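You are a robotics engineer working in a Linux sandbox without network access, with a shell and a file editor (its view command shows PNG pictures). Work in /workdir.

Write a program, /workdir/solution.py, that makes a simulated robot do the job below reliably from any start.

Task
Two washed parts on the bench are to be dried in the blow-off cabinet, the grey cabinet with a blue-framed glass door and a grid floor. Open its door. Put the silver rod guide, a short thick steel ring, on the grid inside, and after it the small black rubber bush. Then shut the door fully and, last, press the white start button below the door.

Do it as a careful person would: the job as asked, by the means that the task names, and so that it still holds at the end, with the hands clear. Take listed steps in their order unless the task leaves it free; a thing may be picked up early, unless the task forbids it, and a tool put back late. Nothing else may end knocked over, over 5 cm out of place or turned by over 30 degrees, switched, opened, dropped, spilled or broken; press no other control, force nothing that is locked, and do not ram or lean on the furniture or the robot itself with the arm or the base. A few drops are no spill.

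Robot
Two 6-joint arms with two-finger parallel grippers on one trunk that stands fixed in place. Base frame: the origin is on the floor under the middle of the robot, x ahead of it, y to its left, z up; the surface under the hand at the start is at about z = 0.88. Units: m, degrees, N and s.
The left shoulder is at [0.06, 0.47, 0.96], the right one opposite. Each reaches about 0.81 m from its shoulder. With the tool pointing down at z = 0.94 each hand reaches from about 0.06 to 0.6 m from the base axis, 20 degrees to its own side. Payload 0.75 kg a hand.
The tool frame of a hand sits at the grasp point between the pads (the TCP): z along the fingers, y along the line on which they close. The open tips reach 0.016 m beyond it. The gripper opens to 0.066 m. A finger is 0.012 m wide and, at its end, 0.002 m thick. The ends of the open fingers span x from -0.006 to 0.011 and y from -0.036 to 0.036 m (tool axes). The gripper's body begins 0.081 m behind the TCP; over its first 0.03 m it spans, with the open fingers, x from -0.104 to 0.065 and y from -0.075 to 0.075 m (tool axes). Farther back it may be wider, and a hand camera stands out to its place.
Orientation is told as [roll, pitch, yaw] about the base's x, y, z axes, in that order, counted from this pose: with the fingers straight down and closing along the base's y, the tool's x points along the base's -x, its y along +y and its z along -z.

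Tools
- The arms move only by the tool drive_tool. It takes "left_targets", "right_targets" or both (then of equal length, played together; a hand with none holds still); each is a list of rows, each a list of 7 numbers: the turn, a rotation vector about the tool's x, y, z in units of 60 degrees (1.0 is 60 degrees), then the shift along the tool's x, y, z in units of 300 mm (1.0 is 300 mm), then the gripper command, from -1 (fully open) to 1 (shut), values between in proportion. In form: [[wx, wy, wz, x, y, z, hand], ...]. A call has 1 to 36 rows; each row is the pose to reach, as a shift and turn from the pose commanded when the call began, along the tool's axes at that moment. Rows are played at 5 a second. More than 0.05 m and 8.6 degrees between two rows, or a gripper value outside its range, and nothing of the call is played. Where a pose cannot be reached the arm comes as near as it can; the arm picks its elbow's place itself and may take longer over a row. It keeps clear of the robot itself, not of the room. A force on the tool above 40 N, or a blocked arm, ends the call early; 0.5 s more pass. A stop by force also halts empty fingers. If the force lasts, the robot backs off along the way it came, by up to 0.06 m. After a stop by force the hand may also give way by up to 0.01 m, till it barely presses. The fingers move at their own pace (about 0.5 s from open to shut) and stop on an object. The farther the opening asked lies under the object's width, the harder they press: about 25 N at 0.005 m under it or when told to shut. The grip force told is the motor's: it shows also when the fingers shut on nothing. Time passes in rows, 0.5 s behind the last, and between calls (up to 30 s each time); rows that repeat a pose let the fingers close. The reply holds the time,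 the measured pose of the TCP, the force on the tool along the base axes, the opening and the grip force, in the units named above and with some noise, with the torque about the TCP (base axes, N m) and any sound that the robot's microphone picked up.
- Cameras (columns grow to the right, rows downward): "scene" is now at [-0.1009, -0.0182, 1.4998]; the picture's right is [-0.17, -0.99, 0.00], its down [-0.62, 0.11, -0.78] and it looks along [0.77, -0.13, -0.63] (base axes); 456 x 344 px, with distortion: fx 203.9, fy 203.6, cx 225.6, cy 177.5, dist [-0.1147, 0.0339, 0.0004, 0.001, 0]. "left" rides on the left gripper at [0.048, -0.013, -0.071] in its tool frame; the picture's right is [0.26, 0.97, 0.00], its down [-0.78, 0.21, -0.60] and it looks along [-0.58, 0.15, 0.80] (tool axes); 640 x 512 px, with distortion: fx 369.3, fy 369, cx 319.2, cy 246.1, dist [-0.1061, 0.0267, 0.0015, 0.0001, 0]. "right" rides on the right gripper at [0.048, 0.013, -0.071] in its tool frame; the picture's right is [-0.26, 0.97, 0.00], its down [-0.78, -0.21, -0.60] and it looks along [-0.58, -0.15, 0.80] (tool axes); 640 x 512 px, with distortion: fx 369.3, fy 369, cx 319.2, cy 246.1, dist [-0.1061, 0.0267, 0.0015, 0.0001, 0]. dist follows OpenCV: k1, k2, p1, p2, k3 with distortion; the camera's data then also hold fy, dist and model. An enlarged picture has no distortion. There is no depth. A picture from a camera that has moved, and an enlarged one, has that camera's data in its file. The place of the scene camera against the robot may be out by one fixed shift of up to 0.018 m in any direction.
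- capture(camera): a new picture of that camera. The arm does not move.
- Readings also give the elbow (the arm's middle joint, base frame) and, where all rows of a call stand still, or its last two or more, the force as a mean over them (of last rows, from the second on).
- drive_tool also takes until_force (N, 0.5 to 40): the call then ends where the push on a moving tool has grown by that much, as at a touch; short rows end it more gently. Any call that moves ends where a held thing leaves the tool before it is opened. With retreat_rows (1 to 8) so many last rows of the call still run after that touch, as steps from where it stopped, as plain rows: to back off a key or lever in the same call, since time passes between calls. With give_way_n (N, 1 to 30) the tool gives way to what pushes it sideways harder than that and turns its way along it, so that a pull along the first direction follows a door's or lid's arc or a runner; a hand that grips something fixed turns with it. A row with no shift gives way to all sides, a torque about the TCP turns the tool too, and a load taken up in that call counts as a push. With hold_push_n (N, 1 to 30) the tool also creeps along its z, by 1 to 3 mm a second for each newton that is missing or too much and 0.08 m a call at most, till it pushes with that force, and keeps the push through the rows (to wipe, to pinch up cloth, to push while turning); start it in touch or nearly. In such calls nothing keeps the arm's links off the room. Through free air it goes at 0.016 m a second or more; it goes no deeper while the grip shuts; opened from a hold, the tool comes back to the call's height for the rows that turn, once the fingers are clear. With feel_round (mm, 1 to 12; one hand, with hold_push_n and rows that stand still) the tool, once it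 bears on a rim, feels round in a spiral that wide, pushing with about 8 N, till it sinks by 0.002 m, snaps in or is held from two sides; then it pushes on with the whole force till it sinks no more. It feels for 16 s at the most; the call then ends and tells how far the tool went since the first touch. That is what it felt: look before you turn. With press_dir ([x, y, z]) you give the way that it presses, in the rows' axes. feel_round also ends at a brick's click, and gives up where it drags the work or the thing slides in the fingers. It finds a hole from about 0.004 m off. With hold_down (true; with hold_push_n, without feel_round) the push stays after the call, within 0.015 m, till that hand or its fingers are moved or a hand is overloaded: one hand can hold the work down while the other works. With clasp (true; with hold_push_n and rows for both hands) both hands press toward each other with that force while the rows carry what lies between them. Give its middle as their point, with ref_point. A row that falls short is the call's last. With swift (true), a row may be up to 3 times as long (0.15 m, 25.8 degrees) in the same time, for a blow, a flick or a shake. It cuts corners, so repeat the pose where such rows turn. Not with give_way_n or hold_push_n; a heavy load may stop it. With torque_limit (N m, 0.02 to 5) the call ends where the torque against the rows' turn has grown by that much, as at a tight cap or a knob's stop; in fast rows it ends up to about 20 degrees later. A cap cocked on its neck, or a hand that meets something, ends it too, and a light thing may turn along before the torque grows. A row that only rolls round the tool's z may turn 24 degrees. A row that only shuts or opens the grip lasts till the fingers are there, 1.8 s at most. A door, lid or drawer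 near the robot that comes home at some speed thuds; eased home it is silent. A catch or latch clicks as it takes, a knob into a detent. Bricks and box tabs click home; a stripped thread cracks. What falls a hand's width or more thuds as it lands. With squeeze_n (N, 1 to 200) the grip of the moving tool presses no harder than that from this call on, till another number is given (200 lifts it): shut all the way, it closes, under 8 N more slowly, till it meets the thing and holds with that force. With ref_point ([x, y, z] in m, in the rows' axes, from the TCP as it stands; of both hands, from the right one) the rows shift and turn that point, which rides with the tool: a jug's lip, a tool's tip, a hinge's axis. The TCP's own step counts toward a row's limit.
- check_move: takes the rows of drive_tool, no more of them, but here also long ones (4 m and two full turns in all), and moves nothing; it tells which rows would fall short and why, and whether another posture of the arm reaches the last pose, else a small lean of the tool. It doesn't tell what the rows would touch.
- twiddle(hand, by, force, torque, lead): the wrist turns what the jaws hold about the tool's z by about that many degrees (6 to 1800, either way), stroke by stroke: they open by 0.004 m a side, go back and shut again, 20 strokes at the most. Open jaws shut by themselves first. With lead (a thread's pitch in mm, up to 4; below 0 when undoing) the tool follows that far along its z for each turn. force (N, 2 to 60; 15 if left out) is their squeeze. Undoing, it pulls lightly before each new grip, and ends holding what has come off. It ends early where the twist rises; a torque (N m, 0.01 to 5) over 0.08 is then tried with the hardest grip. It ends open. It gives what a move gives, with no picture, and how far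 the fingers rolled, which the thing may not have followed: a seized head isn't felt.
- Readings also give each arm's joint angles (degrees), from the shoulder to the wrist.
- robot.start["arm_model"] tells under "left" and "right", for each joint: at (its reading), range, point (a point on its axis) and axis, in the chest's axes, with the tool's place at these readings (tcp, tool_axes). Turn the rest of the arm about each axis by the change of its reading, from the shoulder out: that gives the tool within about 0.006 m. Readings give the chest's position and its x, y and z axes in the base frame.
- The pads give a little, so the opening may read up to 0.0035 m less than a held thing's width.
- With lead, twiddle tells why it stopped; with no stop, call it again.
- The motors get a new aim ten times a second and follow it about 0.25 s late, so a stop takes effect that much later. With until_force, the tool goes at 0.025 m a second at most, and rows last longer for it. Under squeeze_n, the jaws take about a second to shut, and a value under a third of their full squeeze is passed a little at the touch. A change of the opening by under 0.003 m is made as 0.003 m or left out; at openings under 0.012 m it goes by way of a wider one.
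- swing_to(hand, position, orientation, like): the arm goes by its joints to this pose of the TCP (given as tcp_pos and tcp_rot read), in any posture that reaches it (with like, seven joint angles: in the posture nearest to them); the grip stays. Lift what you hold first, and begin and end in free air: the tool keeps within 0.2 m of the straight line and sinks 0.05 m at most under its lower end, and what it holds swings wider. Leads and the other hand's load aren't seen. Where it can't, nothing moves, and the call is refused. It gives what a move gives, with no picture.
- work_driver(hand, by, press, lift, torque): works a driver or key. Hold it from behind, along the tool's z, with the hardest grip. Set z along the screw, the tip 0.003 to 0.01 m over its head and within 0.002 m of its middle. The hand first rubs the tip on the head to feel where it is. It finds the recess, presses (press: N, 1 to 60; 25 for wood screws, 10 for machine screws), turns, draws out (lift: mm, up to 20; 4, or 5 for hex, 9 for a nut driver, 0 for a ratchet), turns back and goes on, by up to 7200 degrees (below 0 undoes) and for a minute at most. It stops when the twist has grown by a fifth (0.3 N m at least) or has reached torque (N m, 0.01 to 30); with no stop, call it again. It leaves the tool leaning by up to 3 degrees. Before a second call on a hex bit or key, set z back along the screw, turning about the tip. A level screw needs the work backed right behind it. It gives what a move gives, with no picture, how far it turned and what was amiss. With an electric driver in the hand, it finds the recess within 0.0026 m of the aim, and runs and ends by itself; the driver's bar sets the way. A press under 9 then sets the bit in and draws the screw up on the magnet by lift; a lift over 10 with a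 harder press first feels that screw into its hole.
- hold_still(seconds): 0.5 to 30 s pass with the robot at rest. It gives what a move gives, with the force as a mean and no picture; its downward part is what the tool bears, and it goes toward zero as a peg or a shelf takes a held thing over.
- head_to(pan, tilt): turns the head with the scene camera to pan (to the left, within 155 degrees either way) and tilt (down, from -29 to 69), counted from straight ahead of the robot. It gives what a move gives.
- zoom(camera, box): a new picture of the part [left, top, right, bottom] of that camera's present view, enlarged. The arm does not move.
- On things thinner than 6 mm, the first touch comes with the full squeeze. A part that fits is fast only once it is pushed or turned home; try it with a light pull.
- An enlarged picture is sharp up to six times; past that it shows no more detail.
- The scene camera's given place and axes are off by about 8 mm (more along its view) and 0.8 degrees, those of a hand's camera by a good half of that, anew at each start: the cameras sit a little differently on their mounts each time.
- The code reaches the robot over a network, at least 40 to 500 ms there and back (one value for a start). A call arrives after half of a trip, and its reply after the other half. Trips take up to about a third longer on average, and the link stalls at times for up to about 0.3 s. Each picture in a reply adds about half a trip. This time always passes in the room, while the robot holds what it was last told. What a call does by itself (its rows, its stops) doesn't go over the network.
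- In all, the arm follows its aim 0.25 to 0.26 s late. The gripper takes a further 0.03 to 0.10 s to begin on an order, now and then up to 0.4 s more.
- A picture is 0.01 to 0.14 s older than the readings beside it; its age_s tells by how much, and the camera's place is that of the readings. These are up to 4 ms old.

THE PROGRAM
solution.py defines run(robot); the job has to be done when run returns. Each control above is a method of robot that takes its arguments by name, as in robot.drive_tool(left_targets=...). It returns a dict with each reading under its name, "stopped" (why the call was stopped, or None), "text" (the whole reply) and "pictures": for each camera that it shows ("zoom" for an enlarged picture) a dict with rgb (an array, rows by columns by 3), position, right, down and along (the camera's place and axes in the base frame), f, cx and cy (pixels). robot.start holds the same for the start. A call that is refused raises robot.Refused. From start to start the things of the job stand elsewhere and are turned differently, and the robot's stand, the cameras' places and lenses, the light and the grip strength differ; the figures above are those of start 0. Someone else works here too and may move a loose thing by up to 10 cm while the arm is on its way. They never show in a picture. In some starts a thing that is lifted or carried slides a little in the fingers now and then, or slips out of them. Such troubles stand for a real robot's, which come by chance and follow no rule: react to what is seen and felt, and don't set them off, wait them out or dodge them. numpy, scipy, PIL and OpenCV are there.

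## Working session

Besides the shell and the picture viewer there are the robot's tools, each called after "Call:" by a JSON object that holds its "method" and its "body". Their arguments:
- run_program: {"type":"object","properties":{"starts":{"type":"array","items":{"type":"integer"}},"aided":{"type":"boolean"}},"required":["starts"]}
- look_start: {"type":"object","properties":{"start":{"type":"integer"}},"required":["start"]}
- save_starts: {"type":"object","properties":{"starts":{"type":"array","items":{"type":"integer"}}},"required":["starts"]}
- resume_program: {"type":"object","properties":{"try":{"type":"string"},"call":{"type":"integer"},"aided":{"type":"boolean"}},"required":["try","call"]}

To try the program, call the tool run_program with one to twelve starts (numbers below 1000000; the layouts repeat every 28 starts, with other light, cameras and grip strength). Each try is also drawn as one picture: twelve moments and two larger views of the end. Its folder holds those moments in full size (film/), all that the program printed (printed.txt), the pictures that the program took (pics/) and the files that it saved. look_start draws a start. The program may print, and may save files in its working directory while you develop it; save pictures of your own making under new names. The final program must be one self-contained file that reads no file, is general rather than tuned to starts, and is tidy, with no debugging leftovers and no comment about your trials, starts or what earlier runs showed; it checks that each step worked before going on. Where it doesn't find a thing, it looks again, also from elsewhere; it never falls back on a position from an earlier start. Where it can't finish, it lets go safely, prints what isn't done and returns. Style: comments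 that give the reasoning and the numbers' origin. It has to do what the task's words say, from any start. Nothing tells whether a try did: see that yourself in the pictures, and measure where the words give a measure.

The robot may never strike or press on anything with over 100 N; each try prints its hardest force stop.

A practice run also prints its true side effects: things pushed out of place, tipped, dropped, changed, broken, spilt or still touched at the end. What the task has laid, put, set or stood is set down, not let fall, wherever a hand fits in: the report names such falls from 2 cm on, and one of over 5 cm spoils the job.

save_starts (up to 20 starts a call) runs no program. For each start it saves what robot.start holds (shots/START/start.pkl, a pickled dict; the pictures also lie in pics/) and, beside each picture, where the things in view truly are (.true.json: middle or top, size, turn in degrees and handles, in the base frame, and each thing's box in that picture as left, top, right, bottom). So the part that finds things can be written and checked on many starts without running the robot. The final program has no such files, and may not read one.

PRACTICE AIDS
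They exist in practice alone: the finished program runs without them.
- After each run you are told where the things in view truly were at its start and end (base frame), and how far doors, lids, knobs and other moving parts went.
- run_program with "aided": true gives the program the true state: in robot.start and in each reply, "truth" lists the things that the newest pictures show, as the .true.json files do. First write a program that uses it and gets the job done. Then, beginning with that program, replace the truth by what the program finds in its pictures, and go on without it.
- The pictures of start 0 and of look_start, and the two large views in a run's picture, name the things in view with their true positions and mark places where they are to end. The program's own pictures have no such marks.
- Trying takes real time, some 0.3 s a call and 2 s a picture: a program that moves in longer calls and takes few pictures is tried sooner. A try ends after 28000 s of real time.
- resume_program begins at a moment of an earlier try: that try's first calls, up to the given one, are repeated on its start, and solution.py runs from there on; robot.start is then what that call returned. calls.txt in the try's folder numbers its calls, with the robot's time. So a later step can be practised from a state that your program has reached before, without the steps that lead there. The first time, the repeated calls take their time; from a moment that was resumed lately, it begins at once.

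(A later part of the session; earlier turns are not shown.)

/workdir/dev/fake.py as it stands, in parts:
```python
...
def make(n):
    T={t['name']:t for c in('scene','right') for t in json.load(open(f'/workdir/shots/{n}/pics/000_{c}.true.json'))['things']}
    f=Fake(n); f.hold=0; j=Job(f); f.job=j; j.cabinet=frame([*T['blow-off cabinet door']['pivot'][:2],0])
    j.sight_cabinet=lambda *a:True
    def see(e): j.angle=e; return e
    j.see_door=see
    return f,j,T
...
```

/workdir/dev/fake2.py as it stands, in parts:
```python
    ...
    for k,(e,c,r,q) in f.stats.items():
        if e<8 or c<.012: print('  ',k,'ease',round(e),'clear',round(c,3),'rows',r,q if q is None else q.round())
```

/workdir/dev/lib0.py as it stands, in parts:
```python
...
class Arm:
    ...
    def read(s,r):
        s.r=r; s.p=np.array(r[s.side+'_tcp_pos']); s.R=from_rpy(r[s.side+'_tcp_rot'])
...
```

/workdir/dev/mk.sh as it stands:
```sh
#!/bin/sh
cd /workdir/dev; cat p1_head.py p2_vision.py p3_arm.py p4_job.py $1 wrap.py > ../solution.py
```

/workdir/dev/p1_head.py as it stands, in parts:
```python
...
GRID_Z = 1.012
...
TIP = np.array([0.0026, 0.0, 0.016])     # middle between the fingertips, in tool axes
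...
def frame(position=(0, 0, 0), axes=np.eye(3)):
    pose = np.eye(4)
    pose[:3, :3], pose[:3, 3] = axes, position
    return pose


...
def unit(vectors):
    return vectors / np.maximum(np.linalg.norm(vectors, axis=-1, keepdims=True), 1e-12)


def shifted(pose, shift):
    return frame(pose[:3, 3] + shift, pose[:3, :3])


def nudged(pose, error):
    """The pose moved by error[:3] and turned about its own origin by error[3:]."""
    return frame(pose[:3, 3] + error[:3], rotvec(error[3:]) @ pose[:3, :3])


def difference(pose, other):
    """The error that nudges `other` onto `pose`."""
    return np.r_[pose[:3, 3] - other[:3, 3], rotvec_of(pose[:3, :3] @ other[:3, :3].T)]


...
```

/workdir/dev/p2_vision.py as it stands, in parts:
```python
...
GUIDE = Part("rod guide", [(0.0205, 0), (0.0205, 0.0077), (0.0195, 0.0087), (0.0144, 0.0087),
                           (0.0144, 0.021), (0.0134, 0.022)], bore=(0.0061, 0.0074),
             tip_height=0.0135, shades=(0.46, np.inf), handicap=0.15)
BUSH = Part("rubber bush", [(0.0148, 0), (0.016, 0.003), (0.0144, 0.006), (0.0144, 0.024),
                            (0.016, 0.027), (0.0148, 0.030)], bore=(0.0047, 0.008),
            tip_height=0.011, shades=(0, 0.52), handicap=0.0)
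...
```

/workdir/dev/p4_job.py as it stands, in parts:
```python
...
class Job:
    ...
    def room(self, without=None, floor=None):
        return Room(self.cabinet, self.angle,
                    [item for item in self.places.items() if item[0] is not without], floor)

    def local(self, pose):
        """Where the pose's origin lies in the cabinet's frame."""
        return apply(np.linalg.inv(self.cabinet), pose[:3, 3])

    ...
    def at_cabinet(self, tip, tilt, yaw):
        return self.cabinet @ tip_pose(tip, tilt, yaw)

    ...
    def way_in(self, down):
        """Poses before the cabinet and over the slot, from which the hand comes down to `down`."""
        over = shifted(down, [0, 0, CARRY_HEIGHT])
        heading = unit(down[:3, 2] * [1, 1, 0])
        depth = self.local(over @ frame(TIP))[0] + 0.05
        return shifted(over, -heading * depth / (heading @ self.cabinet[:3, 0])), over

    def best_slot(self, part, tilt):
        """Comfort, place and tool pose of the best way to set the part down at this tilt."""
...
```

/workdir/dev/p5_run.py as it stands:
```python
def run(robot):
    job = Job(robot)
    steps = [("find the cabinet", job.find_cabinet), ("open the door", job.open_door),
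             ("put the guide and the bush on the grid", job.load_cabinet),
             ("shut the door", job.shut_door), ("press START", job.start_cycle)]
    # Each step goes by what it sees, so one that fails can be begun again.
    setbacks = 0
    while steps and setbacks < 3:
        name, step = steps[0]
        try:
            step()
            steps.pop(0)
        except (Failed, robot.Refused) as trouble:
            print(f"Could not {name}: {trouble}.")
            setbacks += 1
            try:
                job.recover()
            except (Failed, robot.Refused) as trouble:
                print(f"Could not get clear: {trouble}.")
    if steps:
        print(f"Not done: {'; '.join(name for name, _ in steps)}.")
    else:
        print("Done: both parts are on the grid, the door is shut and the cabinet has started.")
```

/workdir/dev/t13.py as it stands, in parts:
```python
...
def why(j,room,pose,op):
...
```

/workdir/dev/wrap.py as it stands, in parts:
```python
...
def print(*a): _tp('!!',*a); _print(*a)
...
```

```bash
cd /workdir/dev && cat > t21.py <<'EOF'
exec(open('t13.py').read().split("if __name__=='__main__':\n  f,j,T")[0])
f,j,T=make(3); j.angle=92
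for part,tilt in ((GUIDE,45),(BUSH,53),(BUSH,41)):
    s=j.best_slot(part,tilt); b,o=j.way_in(s[2]); room=j.room(part,GRID_Z); a=j.at_cabinet([-0.075,-0.27,1.035],tilt,25); print(part.name,tilt,s[0],j.local(b@frame(TIP)),j.local(o@frame(TIP)))
    for p in [nudged(a,difference(b,a)*t) for t in (0,.33,.66,1)]+[nudged(b,difference(o,b)*t) for t in (.2,.4,.6,.8,1)]: print('  ',why(j,room,p,.028))
    j.places[part]=s[1]
print(open('p1_head.py').read().count('\n')+open('p2_vision.py').read().count('\n')+open('p3_arm.py').read().count('\n'))
EOF
python t21.py; cat p1_head.py p2_vision.py p3_arm.py p4_job.py | sed -n 710p
```

```text
rod guide 45 1.161317396686867 [-0.05  -0.357  1.06 ] [ 0.088 -0.217  1.06 ]
   ease 48 bend 48 body-rwall 105 [-0.04 -0.08 -0.08]; fing-plinth 86 [-0.   -0.02  0.02]; link-rwall 165 15
   ease 41 bend 41 body-rwall 79 [-0.04 -0.08 -0.08]; fing-plinth 84 [ 0.01 -0.02  0.02]; link-rwall 139 15
   ease 36 bend 36 body-rwall 60 [-0.03 -0.07 -0.08]; fing-rwall 71 [-0.03 -0.05 -0.06]; link-rwall 118 15
   ease 35 bend 35 body-rwall 46 [-0.04 -0.08 -0.08]; fing-rwall 53 [-0.02 -0.04 -0.03]; link-rwall 102 15
   ease 36 bend 36 body-rwall 13 [-0.04 -0.08 -0.08]; fing-rwall 27 [-0.03 -0.06 -0.08]; link-rwall 73 15
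   ease 37 bend 37 body-rwall 1 [-0.03 -0.08 -0.11]; fing-rwall 27 [-0.03 -0.06 -0.08]; link-rwall 48 15
   ease 38 bend 40 body-rwall 2 [ 0.04 -0.08 -0.08]; fing-rwall 23 [ 0.03 -0.06 -0.08]; link-rwall 35 15
   ease 31 bend 43 body-rwall 15 [ 0.04 -0.08 -0.11]; fing-rwall 50 [ 0.03 -0.06 -0.08]; link-rwall 35 13
   ease 21 bend 49 body-rwall 43 [ 0.05 -0.07 -0.11]; fing-plinth 75 [ 0.01 -0.01  0.02]; link-rwall 35 10
rubber bush 53 0.6602148867909909 [-0.05  -0.312  1.058] [ 0.089 -0.284  1.058]
   ease 43 bend 43 body-rwall 114 [-0.04 -0.07 -0.08]; fing-plinth 86 [ 0.01 -0.02  0.02]; link-rwall 175 15
   ease 47 bend 47 body-rwall 110 [-0.04 -0.07 -0.08]; fing-plinth 85 [ 0.01 -0.02  0.02]; link-rwall 169 15
   ease 51 bend 51 body-rwall 107 [-0.04 -0.07 -0.08]; fing-plinth 86 [ 0.01 -0.02  0.02]; link-rwall 163 15
   ease 50 bend 54 body-rwall 98 [-0.1  -0.03 -0.09]; fing-plinth 88 [ 0.01 -0.02  0.02]; link-rwall 156 15
   ease 47 bend 52 body-rwall 77 [-0.03 -0.07 -0.08]; fing-plinth 75 [ 0.01 -0.02  0.02]; link-rwall 132 15
   ease 44 bend 51 body-rwall 50 [-0.03 -0.08 -0.08]; fing-rwall 60 [-0.03 -0.05 -0.06]; link-rwall 109 15
   ease 41 bend 49 body-rwall 28 [-0.03 -0.07 -0.08]; fing-rwall 45 [-0.03 -0.06 -0.08]; link-rwall 89 15
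   ease 37 bend 49 body-rwall 22 [-0.03 -0.07 -0.1 ]; fing-part 41 [0.01 0.02 0.02]; link-rwall 73 15
   ease 32 bend 48 body-rwall 23 [ 0.02 -0.08 -0.08]; fing-part 35 [0.01 0.02 0.02]; link-rwall 61 15
rubber bush 41 0.6420174001535947 [-0.05  -0.312  1.058] [ 0.089 -0.284  1.058]
   ease 45 bend 51 body-rwall 101 [-0.04 -0.08 -0.08]; fing-plinth 86 [-0.   -0.02  0.02]; link-rwall 160 15
   ease 45 bend 54 body-rwall 94 [-0.03 -0.07 -0.08]; fing-plinth 86 [-0.   -0.02  0.02]; link-rwall 153 15
   ease 44 bend 57 body-rwall 89 [-0.04 -0.07 -0.08]; fing-plinth 87 [ 0.01 -0.02  0.02]; link-rwall 145 15
   ease 43 bend 61 body-rwall 80 [-0.1  -0.03 -0.09]; fing-rwall 88 [-0.02 -0.04 -0.03]; link-rwall 137 15
   ease 40 bend 60 body-rwall 58 [-0.04 -0.07 -0.08]; fing-rwall 68 [-0.03 -0.05 -0.07]; link-rwall 114 15
   ease 37 bend 60 body-rwall 34 [-0.03 -0.08 -0.08]; fing-rwall 49 [-0.03 -0.06 -0.08]; link-rwall 93 15
   ease 33 bend 60 body-rwall 22 [-0.03 -0.08 -0.08]; fing-rwall 42 [-0.03 -0.06 -0.08]; link-rwall 76 15
   ease 28 bend 61 body-rwall 22 [ 0.01 -0.07 -0.08]; fing-part 41 [0.01 0.02 0.02]; link-rwall 63 15
   ease 23 bend 62 body-rwall 22 [ 0.05 -0.07 -0.08]; fing-part 35 [0.01 0.02 0.02]; link-rwall 58 15
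802
        return self.play(rows[1:] + rows[-1:] * rest)
```

```bash
cd /workdir/dev && python - <<'EOF'
s=open('p4_job.py').read()
s=s.replace('''        heading = unit(down[:3, 2] * [1, 1, 0])
        depth = self.local(over @ frame(TIP))[0] + 0.05
        return shifted(over, -heading * depth / (heading @ self.cabinet[:3, 0])), over
''','''        depth = self.local(over @ frame(TIP))[0] + 0.05
        return shifted(over, -depth * self.cabinet[:3, 0]), over
''')
open('p4_job.py','w').write(s)
EOF
sed -i 's/if e<8 or c<.012/if e<10 or c<.02/' fake2.py; python fake2.py | cut -c1-200; ./mk.sh p5_run.py
```

```text
start 0 [0.475 0.058] | [-0.098 -0.569] t41 g1.02 y-43 s1.20 [ 0.1  -0.19] y33 mindx -0.095 | [-0.12  -0.318] t41 g1.05 y17 s1.13 [ 0.1  -0.27] y7 mindx -0.113 0.6
start 1 [0.475 0.158] | [-0.038 -0.573] t45 g0.55 y-34 s1.11 [ 0.085 -0.22 ] y39 mindx -0.075 | [ 0.009 -0.463] t41 g0.45 y21 s0.65 [ 0.085 -0.285] y14 mindx -0.075 1.7
   move<settle:714 ease 8 clear 1 rows 28 [ 21.  72. -41.   0.   8.  -0.]
   grip<pick:727 ease 8 clear 1 rows 6 [ 21.  72. -41.   0.   8.  -0.]
   move<place:710 ease 20 clear 0.017 rows 47 [39. 49.  4. -0. 49.  0.]
start 2 [0.475 0.158] | [-0.051 -0.627] t45 g1.01 y-24 s1.10 [ 0.085 -0.22 ] y39 mindx -0.075 | [-0.092 -0.276] t53 g1.03 y29 s0.68 [ 0.085 -0.285] y14 mindx -0.093 1.5
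   move<place:710 ease 20 clear 0.017 rows 47 [39. 49.  4. -0. 49.  0.]
start 3 [0.425 0.208] | [-0.063 -0.607] t45 g0.95 y-29 s1.16 [ 0.085 -0.22 ] y46 mindx -0.075 | [-0.107 -0.471] t53 g1.00 y-3 s0.66 [ 0.085 -0.285] y11 mindx -0.114 1.5
start 4 [0.475 0.058] | [-0.063 -0.461] t41 g1.04 y-7 s1.20 [ 0.1  -0.19] y33 mindx -0.075 | [-0.04  -0.286] t45 g0.69 y21 s1.14 [ 0.1  -0.27] y7 mindx -0.075 0.6
start 5 [0.475 0.158] | [-0.023 -0.451] t49 g0.82 y36 s1.05 [ 0.085 -0.19 ] y41 mindx -0.075 | [-0.056 -0.355] t41 g1.10 y19 s1.18 [ 0.085 -0.27 ] y16 mindx -0.075 1.2
start 6 [0.425 0.108] | [-0.102 -0.485] t41 g1.05 y73 s1.20 [ 0.1  -0.19] y40 mindx -0.155 | [-0.132 -0.417] t41 g1.08 y-19 s1.19 [ 0.1  -0.27] y13 mindx -0.135 1.0
start 7 [0.475 0.108] | [-0.025 -0.413] t45 g0.21 y53 s1.12 [ 0.1  -0.19] y37 mindx -0.075 | [-0.138 -0.417] t41 g1.02 y-6 s1.20 [ 0.1  -0.27] y11 mindx -0.138 1.0
start 8 [0.475 0.108] | [-0.04  -0.533] t41 g1.08 y-17 s1.03 [ 0.085 -0.19 ] y38 mindx -0.075 | [-0.081 -0.376] t41 g1.08 y13 s1.12 [ 0.1  -0.27] y11 mindx -0.082 0.9
start 9 [0.475 0.158] | [-0.097 -0.426] t45 g1.12 y8 s1.10 [ 0.085 -0.22 ] y39 mindx -0.098 | [-0.057 -0.212] t53 g1.03 y25 s0.68 [ 0.085 -0.285] y14 mindx -0.075 1.4
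   move<place:710 ease 20 clear 0.017 rows 47 [39. 49.  4. -0. 49.  0.]
start 10 [0.475 0.158] | [-0.023 -0.549] t45 g0.31 y-37 s1.11 [ 0.085 -0.22 ] y39 mindx -0.075 | [-0.123 -0.464] t53 g1.04 y-13 s0.68 [ 0.085 -0.285] y14 mindx -0.128 1.7
   travel<place:788 ease 26 clear 0.018 rows 23 [ 60.  89. -36. -64.  54. 109.]
   move<place:710 ease 20 clear 0.017 rows 47 [39. 49.  4. -0. 49.  0.]
start 11 [0.475 0.058] | [-0.139 -0.521] t41 g1.03 y55 s1.20 [ 0.1  -0.19] y33 mindx -0.144 | [-0.124 -0.432] t41 g1.02 y-24 s1.13 [ 0.1  -0.27] y7 mindx -0.127 0.9
start 12 [0.425 0.108] | [-0.104 -0.498] t41 g1.14 y-43 s1.20 [ 0.1  -0.19] y40 mindx -0.105 | [-0.125 -0.286] t41 g1.08 y33 s1.18 [ 0.1  -0.27] y14 mindx -0.116 0.8
start 13 [0.475 0.158] | [-0.02  -0.461] t45 g0.80 y5 s1.11 [ 0.085 -0.22 ] y39 mindx -0.075 | [-0.142 -0.406] t53 g1.20 y-3 s0.68 [ 0.085 -0.285] y14 mindx -0.146 1.6
   move<place:710 ease 20 clear 0.017 rows 47 [39. 49.  4. -0. 49.  0.]
start 14 [0.475 0.158] | [-0.077 -0.35 ] t45 g1.06 y21 s1.10 [ 0.085 -0.22 ] y39 mindx -0.079 | [-0.112 -0.233] t53 g1.20 y35 s0.68 [ 0.085 -0.285] y14 mindx -0.105 1.4
   move<place:710 ease 20 clear 0.017 rows 47 [39. 49.  4. -0. 49.  0.]
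start 15 [0.425 0.108] | [-0.058 -0.408] t53 g1.02 y71 s1.20 [ 0.1  -0.19] y40 mindx -0.092 | [-0.141 -0.382] t41 g1.07 y-7 s1.19 [ 0.1  -0.27] y14 mindx -0.143 1.1
start 16 [0.425 0.208] | [-0.027 -0.628] t45 g0.11 y20 s1.16 [ 0.085 -0.22 ] y46 mindx -0.075 | [-0.064 -0.406] t53 g1.02 y18 s0.66 [ 0.085 -0.285] y11 mindx -0.075 1.6
   travel<place:788 ease 17 clear 0.016 rows 23 [ 24. 104. -30. -43.  23.  57.]
start 17 [0.425 0.158] | [-0.027 -0.477] t41 g1.11 y6 s1.12 [ 0.085 -0.19 ] y44 mindx -0.075 | [-0.106 -0.284] t41 g1.08 y35 s1.04 [ 0.1  -0.27] y8 mindx -0.101 0.9
start 18 [0.425 0.108] | [-0.038 -0.459] t41 g1.06 y-4 s1.20 [ 0.1  -0.19] y40 mindx -0.075 | [-0.12 -0.28] t41 g1.08 y33 s1.18 [ 0.1  -0.27] y14 mindx -0.112 0.8
start 19 [0.475 0.058] | [-0.084 -0.467] t33 g0.79 y-50 s1.03 [ 0.085 -0.205] y23 mindx -0.086 | [-0.138 -0.42 ] t41 g1.07 y-27 s1.12 [ 0.085 -0.285] y6 mindx -0.141 1.0
start 20 [0.475 0.058] | [-0.12  -0.385] t41 g1.10 y-10 s1.20 [ 0.1  -0.19] y33 mindx -0.124 | [-0.068 -0.277] t41 g1.08 y18 s1.13 [ 0.1  -0.27] y7 mindx -0.075 0.6
start 21 [0.475 0.058] | [-0.022 -0.51 ] t41 g1.09 y-15 s1.20 [ 0.1  -0.19] y33 mindx -0.075 | [-0.039 -0.352] t41 g0.95 y-11 s1.13 [ 0.1  -0.27] y7 mindx -0.075 0.7
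start 22 [0.475 0.158] | [-0.059 -0.519] t45 g1.08 y41 s1.11 [ 0.085 -0.22 ] y39 mindx -0.075 | [-0.122 -0.407] t53 g1.10 y1 s0.68 [ 0.085 -0.285] y14 mindx -0.127 1.3
   move<place:710 ease 20 clear 0.017 rows 47 [39. 49.  4. -0. 49.  0.]
start 23 [0.475 0.158] | [-0.013 -0.484] t49 g0.82 y8 s1.05 [ 0.085 -0.19 ] y41 mindx -0.075 | [-0.085 -0.4  ] t41 g1.07 y17 s1.18 [ 0.085 -0.27 ] y16 mindx -0.085 1.3
start 24 [0.425 0.158] | [-0.081 -0.571] t41 g1.00 y-37 s1.12 [ 0.085 -0.19 ] y44 mindx -0.080 | [-0.059 -0.386] t41 g1.08 y20 s1.04 [ 0.1  -0.27] y8 mindx -0.075 0.8
start 25 [0.425 0.158] | [-0.132 -0.533] t37 g1.00 y-38 s1.02 [ 0.085 -0.205] y43 mindx -0.130 | [-0.135 -0.344] t41 g1.08 y33 s1.01 [ 0.1   -0.285] y6 mindx -0.129 1.0
start 26 [0.475 0.058] | [-0.117 -0.562] t41 g1.10 y-55 s1.20 [ 0.1  -0.19] y33 mindx -0.114 | [-0.129 -0.319] t41 g1.09 y12 s1.13 [ 0.1  -0.27] y7 mindx -0.127 0.6
start 27 [0.475 0.158] | [-0.032 -0.516] t45 g1.09 y-2 s1.11 [ 0.085 -0.22 ] y39 mindx -0.075 | [-0.029 -0.423] t53 g0.62 y-8 s0.68 [ 0.085 -0.285] y14 mindx -0.075 1.6
   move<place:710 ease 20 clear 0.017 rows 47 [39. 49.  4. -0. 49.  0.]
```

Call:
{"method": "run_program", "body": {"starts": [51,41,55,59,72,58], "aided": true}}

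```text
start 51: the program ran to its end; ended at 261 s after 154 calls; force stops 2, the hardest at 58 N; side effects: none; picture: runs/010_start51/film.png
truly, at the start (base frame, m): blow-off cabinet door middle [0.483, -0.052, 1.162], turned to 0.0 degrees (shut 0.0, open 110.0); wet rod guide middle [0.462, -0.326, 0.891], turned 7.0 degrees; blow-off cabinet grid top [0.635, -0.05, 1.012], turned -90.0 degrees; test bush middle [0.39, -0.242, 0.895], turned 93.0 degrees; blow-off cabinet start button middle [0.468, -0.005, 0.915], slid to -0.0 (shut 0.0, open 0.004); venting drill guard door middle [0.484, -0.648, 1.264], turned to 0.0 degrees (shut 0.0, open 110.0); salt test coupon middle [0.445, 0.44, 0.921], turned -90.0 degrees; venting drill start button middle [0.468, -0.605, 0.915], slid to -0.0 (shut 0.0, open 0.004); salt spray chamber start button middle [0.37, 0.485, 0.83], slid to -0.0 (shut 0.0, open 0.004); salt spray chamber stop button middle [0.37, 0.395, 0.83], slid to -0.0 (shut 0.0, open 0.004); venting drill stop button middle [0.468, -0.695, 0.915], slid to -0.0 (shut 0.0, open 0.004); venting drill drill middle [0.645, -0.672, 1.08], turned to -0.0 degrees (shut 0.0, open 360.0)
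truly, at the end (base frame, m): blow-off cabinet door middle [0.483, -0.052, 1.162], turned to -0.0 degrees (shut 0.0, open 110.0); wet rod guide middle [0.563, -0.061, 1.023], turned 131.0 degrees; blow-off cabinet grid top [0.635, -0.05, 1.012], turned -90.0 degrees; test bush middle [0.558, -0.125, 1.027], turned 96.0 degrees; blow-off cabinet start button middle [0.468, -0.005, 0.915], slid to -0.0 (shut 0.0, open 0.004); venting drill start button middle [0.468, -0.605, 0.915], slid to -0.0 (shut 0.0, open 0.004); salt test coupon middle [0.445, 0.44, 0.921], turned -90.0 degrees; venting drill guard door middle [0.484, -0.648, 1.264], turned to 0.0 degrees (shut 0.0, open 110.0); venting drill stop button middle [0.468, -0.695, 0.915], slid to -0.0 (shut 0.0, open 0.004); salt spray chamber start button middle [0.37, 0.485, 0.83], slid to -0.0 (shut 0.0, open 0.004); salt spray chamber stop button middle [0.37, 0.395, 0.83], slid to -0.0 (shut 0.0, open 0.004); venting drill drill middle [0.645, -0.672, 1.08], turned to -0.0 degrees (shut 0.0, open 360.0); air bench nuts drawer middle [0.526, -0.495, 0.747], slid to 0.0 (shut 0.0, open 0.352); venting drill drill slide middle [0.645, -0.754, 1.077], slid to 0.0 (shut 0.0, open 0.036); blow-off cabinet stop button middle [0.468, -0.095, 0.915], slid to -0.0 (shut 0.0, open 0.004)
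truly, parts that move: blow-off cabinet door turns from 0 (shut) to 110 (open) degrees: 0 at the start, 0 to 91 on the way, -0 at the end; blow-off cabinet start button slides from 0 (shut) to 4 (open) mm: -0 at the start, -0 to 4 on the way, -0 at the end; venting drill guard door turns from 0 (shut) to 110 (open) degrees: 0 at the start, 0 to 0 on the way, 0 at the end; venting drill start button slides from 0 (shut) to 4 (open) mm: -0 at the start, -0 to -0 on the way, -0 at the end; salt spray chamber start button slides from 0 (shut) to 4 (open) mm: -0 at the start, -0 to -0 on the way, -0 at the end; salt spray chamber stop button slides from 0 (shut) to 4 (open) mm: -0 at the start, -0 to -0 on the way, -0 at the end; venting drill stop button slides from 0 (shut) to 4 (open) mm: -0 at the start, -0 to -0 on the way, -0 at the end; venting drill drill turns from 0 (shut) to 360 (open) degrees: -0 at the start, -0 to -0 on the way, -0 at the end
Trying again: the fingers shut to 0 mm, not on the rod guide.
Done: both parts are on the grid, the door is shut and the cabinet has started.

start 41: the program ran to its end; ended at 236 s after 122 calls; force stops 0; side effects: none; picture: runs/010_start41/film.png
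truly, at the start (base frame, m): blow-off cabinet door middle [0.483, -0.052, 1.162], turned to 0.0 degrees (shut 0.0, open 110.0); wet rod guide middle [0.455, -0.303, 0.891], turned 82.0 degrees; blow-off cabinet grid top [0.635, -0.05, 1.012], turned -90.0 degrees; test bush middle [0.333, -0.248, 0.895], turned -141.0 degrees; blow-off cabinet start button middle [0.468, -0.005, 0.915], slid to -0.0 (shut 0.0, open 0.004); venting drill guard door middle [0.484, -0.648, 1.264], turned to 0.0 degrees (shut 0.0, open 110.0); salt test coupon middle [0.445, 0.44, 0.921], turned -90.0 degrees; venting drill start button middle [0.468, -0.605, 0.915], slid to -0.0 (shut 0.0, open 0.004); salt spray chamber start button middle [0.37, 0.485, 0.83], slid to -0.0 (shut 0.0, open 0.004); salt spray chamber stop button middle [0.37, 0.395, 0.83], slid to -0.0 (shut 0.0, open 0.004); venting drill stop button middle [0.468, -0.695, 0.915], slid to -0.0 (shut 0.0, open 0.004); venting drill drill middle [0.645, -0.672, 1.08], turned to -0.0 degrees (shut 0.0, open 360.0)
truly, at the end (base frame, m): blow-off cabinet door middle [0.483, -0.052, 1.162], turned to -0.0 degrees (shut 0.0, open 110.0); wet rod guide middle [0.563, -0.058, 1.023], turned 117.0 degrees; test bush middle [0.556, -0.121, 1.027], turned -139.0 degrees; blow-off cabinet start button middle [0.468, -0.005, 0.915], slid to -0.0 (shut 0.0, open 0.004); venting drill start button middle [0.468, -0.605, 0.915], slid to -0.0 (shut 0.0, open 0.004); salt test coupon middle [0.445, 0.44, 0.921], turned -90.0 degrees; venting drill guard door middle [0.484, -0.648, 1.264], turned to 0.0 degrees (shut 0.0, open 110.0); venting drill stop button middle [0.468, -0.695, 0.915], slid to -0.0 (shut 0.0, open 0.004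); salt spray chamber start button middle [0.37, 0.485, 0.83], slid to -0.0 (shut 0.0, open 0.004); salt spray chamber stop button middle [0.37, 0.395, 0.83], slid to -0.0 (shut 0.0, open 0.004); venting drill drill middle [0.645, -0.672, 1.08], turned to -0.0 degrees (shut 0.0, open 360.0); air bench nuts drawer middle [0.526, -0.495, 0.747], slid to 0.0 (shut 0.0, open 0.352); venting drill drill slide middle [0.645, -0.754, 1.077], slid to 0.0 (shut 0.0, open 0.036)
truly, parts that move: blow-off cabinet door turns from 0 (shut) to 110 (open) degrees: 0 at the start, 0 to 92.6 on the way, -0 at the end; blow-off cabinet start button slides from 0 (shut) to 4 (open) mm: -0 at the start, -0 to 4 on the way, -0 at the end; venting drill guard door turns from 0 (shut) to 110 (open) degrees: 0 at the start, 0 to 0 on the way, 0 at the end; venting drill start button slides from 0 (shut) to 4 (open) mm: -0 at the start, -0 to -0 on the way, -0 at the end; salt spray chamber start button slides from 0 (shut) to 4 (open) mm: -0 at the start, -0 to -0 on the way, -0 at the end; salt spray chamber stop button slides from 0 (shut) to 4 (open) mm: -0 at the start, -0 to -0 on the way, -0 at the end; venting drill stop button slides from 0 (shut) to 4 (open) mm: -0 at the start, -0 to -0 on the way, -0 at the end; venting drill drill turns from 0 (shut) to 360 (open) degrees: -0 at the start, -0 to -0 on the way, -0 at the end
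Done: both parts are on the grid, the door is shut and the cabinet has started.

start 55: the program ran to its end; ended at 260 s after 139 calls; force stops 0; side effects: none; picture: runs/010_start55/film.png
truly, at the start (base frame, m): blow-off cabinet door middle [0.483, -0.052, 1.162], turned to 0.0 degrees (shut 0.0, open 110.0); wet rod guide middle [0.443, -0.358, 0.891], turned 68.0 degrees; blow-off cabinet grid top [0.635, -0.05, 1.012], turned -90.0 degrees; test bush middle [0.446, -0.265, 0.895], turned 166.0 degrees; blow-off cabinet start button middle [0.468, -0.005, 0.915], slid to -0.0 (shut 0.0, open 0.004); venting drill guard door middle [0.484, -0.648, 1.264], turned to 0.0 degrees (shut 0.0, open 110.0); salt test coupon middle [0.445, 0.44, 0.921], turned -90.0 degrees; venting drill start button middle [0.468, -0.605, 0.915], slid to -0.0 (shut 0.0, open 0.004); salt spray chamber start button middle [0.37, 0.485, 0.83], slid to -0.0 (shut 0.0, open 0.004); salt spray chamber stop button middle [0.37, 0.395, 0.83], slid to -0.0 (shut 0.0, open 0.004); venting drill stop button middle [0.468, -0.695, 0.915], slid to -0.0 (shut 0.0, open 0.004); venting drill drill middle [0.645, -0.672, 1.08], turned to -0.0 degrees (shut 0.0, open 360.0)
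truly, at the end (base frame, m): blow-off cabinet door middle [0.483, -0.052, 1.162], turned to -0.0 degrees (shut 0.0, open 110.0); wet rod guide middle [0.561, -0.058, 1.023], turned 127.0 degrees; blow-off cabinet grid top [0.635, -0.05, 1.012], turned -90.0 degrees; test bush middle [0.559, -0.124, 1.027], turned 177.0 degrees; blow-off cabinet start button middle [0.468, -0.005, 0.915], slid to -0.0 (shut 0.0, open 0.004); salt test coupon middle [0.445, 0.44, 0.921], turned -90.0 degrees; venting drill start button middle [0.468, -0.605, 0.915], slid to -0.0 (shut 0.0, open 0.004); venting drill guard door middle [0.484, -0.648, 1.264], turned to 0.0 degrees (shut 0.0, open 110.0); salt spray chamber start button middle [0.37, 0.485, 0.83], slid to -0.0 (shut 0.0, open 0.004); venting drill stop button middle [0.468, -0.695, 0.915], slid to -0.0 (shut 0.0, open 0.004); salt spray chamber stop button middle [0.37, 0.395, 0.83], slid to -0.0 (shut 0.0, open 0.004); venting drill drill middle [0.645, -0.672, 1.08], turned to -0.0 degrees (shut 0.0, open 360.0); air bench nuts drawer middle [0.526, -0.495, 0.747], slid to 0.0 (shut 0.0, open 0.352); blow-off cabinet stop button middle [0.468, -0.095, 0.915], slid to -0.0 (shut 0.0, open 0.004); venting drill drill slide middle [0.645, -0.754, 1.077], slid to 0.0 (shut 0.0, open 0.036)
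truly, parts that move: blow-off cabinet door turns from 0 (shut) to 110 (open) degrees: 0 at the start, 0 to 93.1 on the way, -0 at the end; blow-off cabinet start button slides from 0 (shut) to 4 (open) mm: -0 at the start, -0 to 4 on the way, -0 at the end; venting drill guard door turns from 0 (shut) to 110 (open) degrees: 0 at the start, 0 to 0 on the way, 0 at the end; venting drill start button slides from 0 (shut) to 4 (open) mm: -0 at the start, -0 to -0 on the way, -0 at the end; salt spray chamber start button slides from 0 (shut) to 4 (open) mm: -0 at the start, -0 to -0 on the way, -0 at the end; salt spray chamber stop button slides from 0 (shut) to 4 (open) mm: -0 at the start, -0 to -0 on the way, -0 at the end; venting drill stop button slides from 0 (shut) to 4 (open) mm: -0 at the start, -0 to -0 on the way, -0 at the end; venting drill drill turns from 0 (shut) to 360 (open) degrees: -0 at the start, -0 to -0 on the way, -0 at the end
Done: both parts are on the grid, the door is shut and the cabinet has started.

start 59: the program ran to its end; ended at 227 s after 121 calls; force stops 0; side effects: none; picture: runs/010_start59/film.png
truly, at the start (base frame, m): blow-off cabinet door middle [0.433, -0.002, 1.162], turned to 0.0 degrees (shut 0.0, open 110.0); wet rod guide middle [0.362, -0.399, 0.891], turned 89.0 degrees; blow-off cabinet grid top [0.585, 0.0, 1.012], turned -90.0 degrees; test bush middle [0.318, -0.263, 0.895], turned -119.0 degrees; blow-off cabinet start button middle [0.418, 0.045, 0.915], slid to -0.0 (shut 0.0, open 0.004); venting drill guard door middle [0.434, -0.598, 1.264], turned to 0.0 degrees (shut 0.0, open 110.0); salt test coupon middle [0.395, 0.49, 0.921], turned -90.0 degrees; venting drill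 start button middle [0.418, -0.555, 0.915], slid to -0.0 (shut 0.0, open 0.004); venting drill stop button middle [0.418, -0.645, 0.915], slid to -0.0 (shut 0.0, open 0.004); salt spray chamber stop button middle [0.32, 0.445, 0.83], slid to -0.0 (shut 0.0, open 0.004); salt spray chamber start button middle [0.32, 0.535, 0.83], slid to -0.0 (shut 0.0, open 0.004); venting drill drill middle [0.595, -0.622, 1.08], turned to -0.0 degrees (shut 0.0, open 360.0); venting drill drill slide middle [0.595, -0.704, 1.077], slid to 0.0 (shut 0.0, open 0.036); air bench nuts drawer middle [0.476, -0.445, 0.747], slid to 0.0 (shut 0.0, open 0.352); salt spray chamber test time dial middle [0.311, 0.49, 0.71], turned to 0.0 degrees (shut 0.0, open 120.0)
truly, at the end (base frame, m): blow-off cabinet door middle [0.433, -0.002, 1.162], turned to -0.0 degrees (shut 0.0, open 110.0); wet rod guide middle [0.504, 0.013, 1.023], turned 164.0 degrees; blow-off cabinet grid top [0.585, 0.0, 1.012], turned -90.0 degrees; test bush middle [0.506, -0.056, 1.027], turned -102.0 degrees; blow-off cabinet start button middle [0.418, 0.045, 0.915], slid to -0.0 (shut 0.0, open 0.004); salt test coupon middle [0.395, 0.49, 0.921], turned -90.0 degrees; venting drill start button middle [0.418, -0.555, 0.915], slid to -0.0 (shut 0.0, open 0.004); venting drill guard door middle [0.434, -0.598, 1.264], turned to 0.0 degrees (shut 0.0, open 110.0); venting drill stop button middle [0.418, -0.645, 0.915], slid to -0.0 (shut 0.0, open 0.004); salt spray chamber stop button middle [0.32, 0.445, 0.83], slid to -0.0 (shut 0.0, open 0.004); salt spray chamber start button middle [0.32, 0.535, 0.83], slid to -0.0 (shut 0.0, open 0.004); venting drill drill middle [0.595, -0.622, 1.08], turned to -0.0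 degrees (shut 0.0, open 360.0); air bench nuts drawer middle [0.476, -0.445, 0.747], slid to 0.0 (shut 0.0, open 0.352); venting drill drill slide middle [0.595, -0.704, 1.077], slid to 0.0 (shut 0.0, open 0.036); salt spray chamber test time dial middle [0.311, 0.49, 0.71], turned to 0.0 degrees (shut 0.0, open 120.0)
truly, parts that move: blow-off cabinet door turns from 0 (shut) to 110 (open) degrees: 0 at the start, 0 to 93.1 on the way, -0 at the end; blow-off cabinet start button slides from 0 (shut) to 4 (open) mm: -0 at the start, -0 to 2.6 on the way, -0 at the end; venting drill guard door turns from 0 (shut) to 110 (open) degrees: 0 at the start, 0 to 0 on the way, 0 at the end; venting drill start button slides from 0 (shut) to 4 (open) mm: -0 at the start, -0 to -0 on the way, -0 at the end; venting drill stop button slides from 0 (shut) to 4 (open) mm: -0 at the start, -0 to -0 on the way, -0 at the end; salt spray chamber stop button slides from 0 (shut) to 4 (open) mm: -0 at the start, -0 to -0 on the way, -0 at the end; salt spray chamber start button slides from 0 (shut) to 4 (open) mm: -0 at the start, -0 to -0 on the way, -0 at the end; venting drill drill turns from 0 (shut) to 360 (open) degrees: -0 at the start, -0 to -0 on the way, -0 at the end
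Done: both parts are on the grid, the door is shut and the cabinet has started.

start 72: the program ran to its end; ended at 247 s after 126 calls; force stops 0; side effects: none; picture: runs/010_start72/film.png
truly, at the start (base frame, m): blow-off cabinet door middle [0.433, -0.002, 1.162], turned to 0.0 degrees (shut 0.0, open 110.0); wet rod guide middle [0.398, -0.42, 0.891], turned -34.0 degrees; blow-off cabinet grid top [0.585, 0.0, 1.012], turned -90.0 degrees; test bush middle [0.361, -0.198, 0.895], turned -49.0 degrees; blow-off cabinet start button middle [0.418, 0.045, 0.915], slid to -0.0 (shut 0.0, open 0.004); venting drill guard door middle [0.434, -0.598, 1.264], turned to 0.0 degrees (shut 0.0, open 110.0); salt test coupon middle [0.395, 0.49, 0.921], turned -90.0 degrees; venting drill start button middle [0.418, -0.555, 0.915], slid to -0.0 (shut 0.0, open 0.004); venting drill stop button middle [0.418, -0.645, 0.915], slid to -0.0 (shut 0.0, open 0.004); salt spray chamber stop button middle [0.32, 0.445, 0.83], slid to -0.0 (shut 0.0, open 0.004); salt spray chamber start button middle [0.32, 0.535, 0.83], slid to -0.0 (shut 0.0, open 0.004); venting drill drill middle [0.595, -0.622, 1.08], turned to -0.0 degrees (shut 0.0, open 360.0); venting drill drill slide middle [0.595, -0.704, 1.077], slid to 0.0 (shut 0.0, open 0.036); air bench nuts drawer middle [0.476, -0.445, 0.747], slid to 0.0 (shut 0.0, open 0.352); salt spray chamber test time dial middle [0.311, 0.49, 0.71], turned to 0.0 degrees (shut 0.0, open 120.0)
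truly, at the end (base frame, m): blow-off cabinet door middle [0.433, -0.002, 1.162], turned to -0.0 degrees (shut 0.0, open 110.0); wet rod guide middle [0.507, 0.014, 1.023], turned 19.0 degrees; blow-off cabinet grid top [0.585, 0.0, 1.012], turned -90.0 degrees; test bush middle [0.508, -0.057, 1.027], turned -61.0 degrees; blow-off cabinet start button middle [0.418, 0.045, 0.915], slid to -0.0 (shut 0.0, open 0.004); salt test coupon middle [0.395, 0.49, 0.921], turned -90.0 degrees; venting drill start button middle [0.418, -0.555, 0.915], slid to -0.0 (shut 0.0, open 0.004); venting drill guard door middle [0.434, -0.598, 1.264], turned to 0.0 degrees (shut 0.0, open 110.0); venting drill stop button middle [0.418, -0.645, 0.915], slid to -0.0 (shut 0.0, open 0.004); salt spray chamber stop button middle [0.32, 0.445, 0.83], slid to -0.0 (shut 0.0, open 0.004); salt spray chamber start button middle [0.32, 0.535, 0.83], slid to -0.0 (shut 0.0, open 0.004); venting drill drill middle [0.595, -0.622, 1.08], turned to -0.0 degrees (shut 0.0, open 360.0); air bench nuts drawer middle [0.476, -0.445, 0.747], slid to 0.0 (shut 0.0, open 0.352); venting drill drill slide middle [0.595, -0.704, 1.077], slid to 0.0 (shut 0.0, open 0.036); salt spray chamber test time dial middle [0.311, 0.49, 0.71], turned to 0.0 degrees (shut 0.0, open 120.0)
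truly, parts that move: blow-off cabinet door turns from 0 (shut) to 110 (open) degrees: 0 at the start, 0 to 93.5 on the way, -0 at the end; blow-off cabinet start button slides from 0 (shut) to 4 (open) mm: -0 at the start, -0 to 3.7 on the way, -0 at the end; venting drill guard door turns from 0 (shut) to 110 (open) degrees: 0 at the start, 0 to 0 on the way, 0 at the end; venting drill start button slides from 0 (shut) to 4 (open) mm: -0 at the start, -0 to -0 on the way, -0 at the end; venting drill stop button slides from 0 (shut) to 4 (open) mm: -0 at the start, -0 to -0 on the way, -0 at the end; salt spray chamber stop button slides from 0 (shut) to 4 (open) mm: -0 at the start, -0 to -0 on the way, -0 at the end; salt spray chamber start button slides from 0 (shut) to 4 (open) mm: -0 at the start, -0 to -0 on the way, -0 at the end; venting drill drill turns from 0 (shut) to 360 (open) degrees: -0 at the start, -0 to -0 on the way, -0 at the end
Trying again: the rod guide is not where it was.
Done: both parts are on the grid, the door is shut and the cabinet has started.

start 58: the program ran to its end; ended at 220 s after 126 calls; force stops 0; side effects: none; picture: runs/010_start58/film.png
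truly, at the start (base frame, m): blow-off cabinet door middle [0.483, -0.052, 1.162], turned to 0.0 degrees (shut 0.0, open 110.0); wet rod guide middle [0.424, -0.469, 0.891], turned 40.0 degrees; blow-off cabinet grid top [0.635, -0.05, 1.012], turned -90.0 degrees; test bush middle [0.383, -0.118, 0.895], turned 161.0 degrees; blow-off cabinet start button middle [0.468, -0.005, 0.915], slid to -0.0 (shut 0.0, open 0.004); venting drill guard door middle [0.484, -0.648, 1.264], turned to 0.0 degrees (shut 0.0, open 110.0); salt test coupon middle [0.445, 0.44, 0.921], turned -90.0 degrees; venting drill start button middle [0.468, -0.605, 0.915], slid to -0.0 (shut 0.0, open 0.004); salt spray chamber start button middle [0.37, 0.485, 0.83], slid to -0.0 (shut 0.0, open 0.004); salt spray chamber stop button middle [0.37, 0.395, 0.83], slid to -0.0 (shut 0.0, open 0.004); venting drill stop button middle [0.468, -0.695, 0.915], slid to -0.0 (shut 0.0, open 0.004); venting drill drill middle [0.645, -0.672, 1.08], turned to -0.0 degrees (shut 0.0, open 360.0)
truly, at the end (base frame, m): blow-off cabinet door middle [0.483, -0.052, 1.162], turned to -0.0 degrees (shut 0.0, open 110.0); wet rod guide middle [0.557, -0.057, 1.023], turned 109.0 degrees; blow-off cabinet grid top [0.635, -0.05, 1.012], turned -90.0 degrees; test bush middle [0.555, -0.125, 1.027], turned 147.0 degrees; blow-off cabinet start button middle [0.468, -0.005, 0.915], slid to -0.0 (shut 0.0, open 0.004); salt test coupon middle [0.445, 0.44, 0.921], turned -90.0 degrees; venting drill start button middle [0.468, -0.605, 0.915], slid to -0.0 (shut 0.0, open 0.004); venting drill guard door middle [0.484, -0.648, 1.264], turned to 0.0 degrees (shut 0.0, open 110.0); salt spray chamber start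 button middle [0.37, 0.485, 0.83], slid to -0.0 (shut 0.0, open 0.004); venting drill stop button middle [0.468, -0.695, 0.915], slid to -0.0 (shut 0.0, open 0.004); salt spray chamber stop button middle [0.37, 0.395, 0.83], slid to -0.0 (shut 0.0, open 0.004); venting drill drill middle [0.645, -0.672, 1.08], turned to -0.0 degrees (shut 0.0, open 360.0); air bench nuts drawer middle [0.526, -0.495, 0.747], slid to 0.0 (shut 0.0, open 0.352); blow-off cabinet stop button middle [0.468, -0.095, 0.915], slid to -0.0 (shut 0.0, open 0.004)
truly, parts that move: blow-off cabinet door turns from 0 (shut) to 110 (open) degrees: 0 at the start, 0 to 93.3 on the way, -0 at the end; blow-off cabinet start button slides from 0 (shut) to 4 (open) mm: -0 at the start, -0 to 4 on the way, -0 at the end; venting drill guard door turns from 0 (shut) to 110 (open) degrees: 0 at the start, 0 to 0 on the way, 0 at the end; venting drill start button slides from 0 (shut) to 4 (open) mm: -0 at the start, -0 to -0 on the way, -0 at the end; salt spray chamber start button slides from 0 (shut) to 4 (open) mm: -0 at the start, -0 to -0 on the way, -0 at the end; salt spray chamber stop button slides from 0 (shut) to 4 (open) mm: -0 at the start, -0 to -0 on the way, -0 at the end; venting drill stop button slides from 0 (shut) to 4 (open) mm: -0 at the start, -0 to -0 on the way, -0 at the end; venting drill drill turns from 0 (shut) to 360 (open) degrees: -0 at the start, -0 to -0 on the way, -0 at the end
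Done: both parts are on the grid, the door is shut and the cabinet has started.
```

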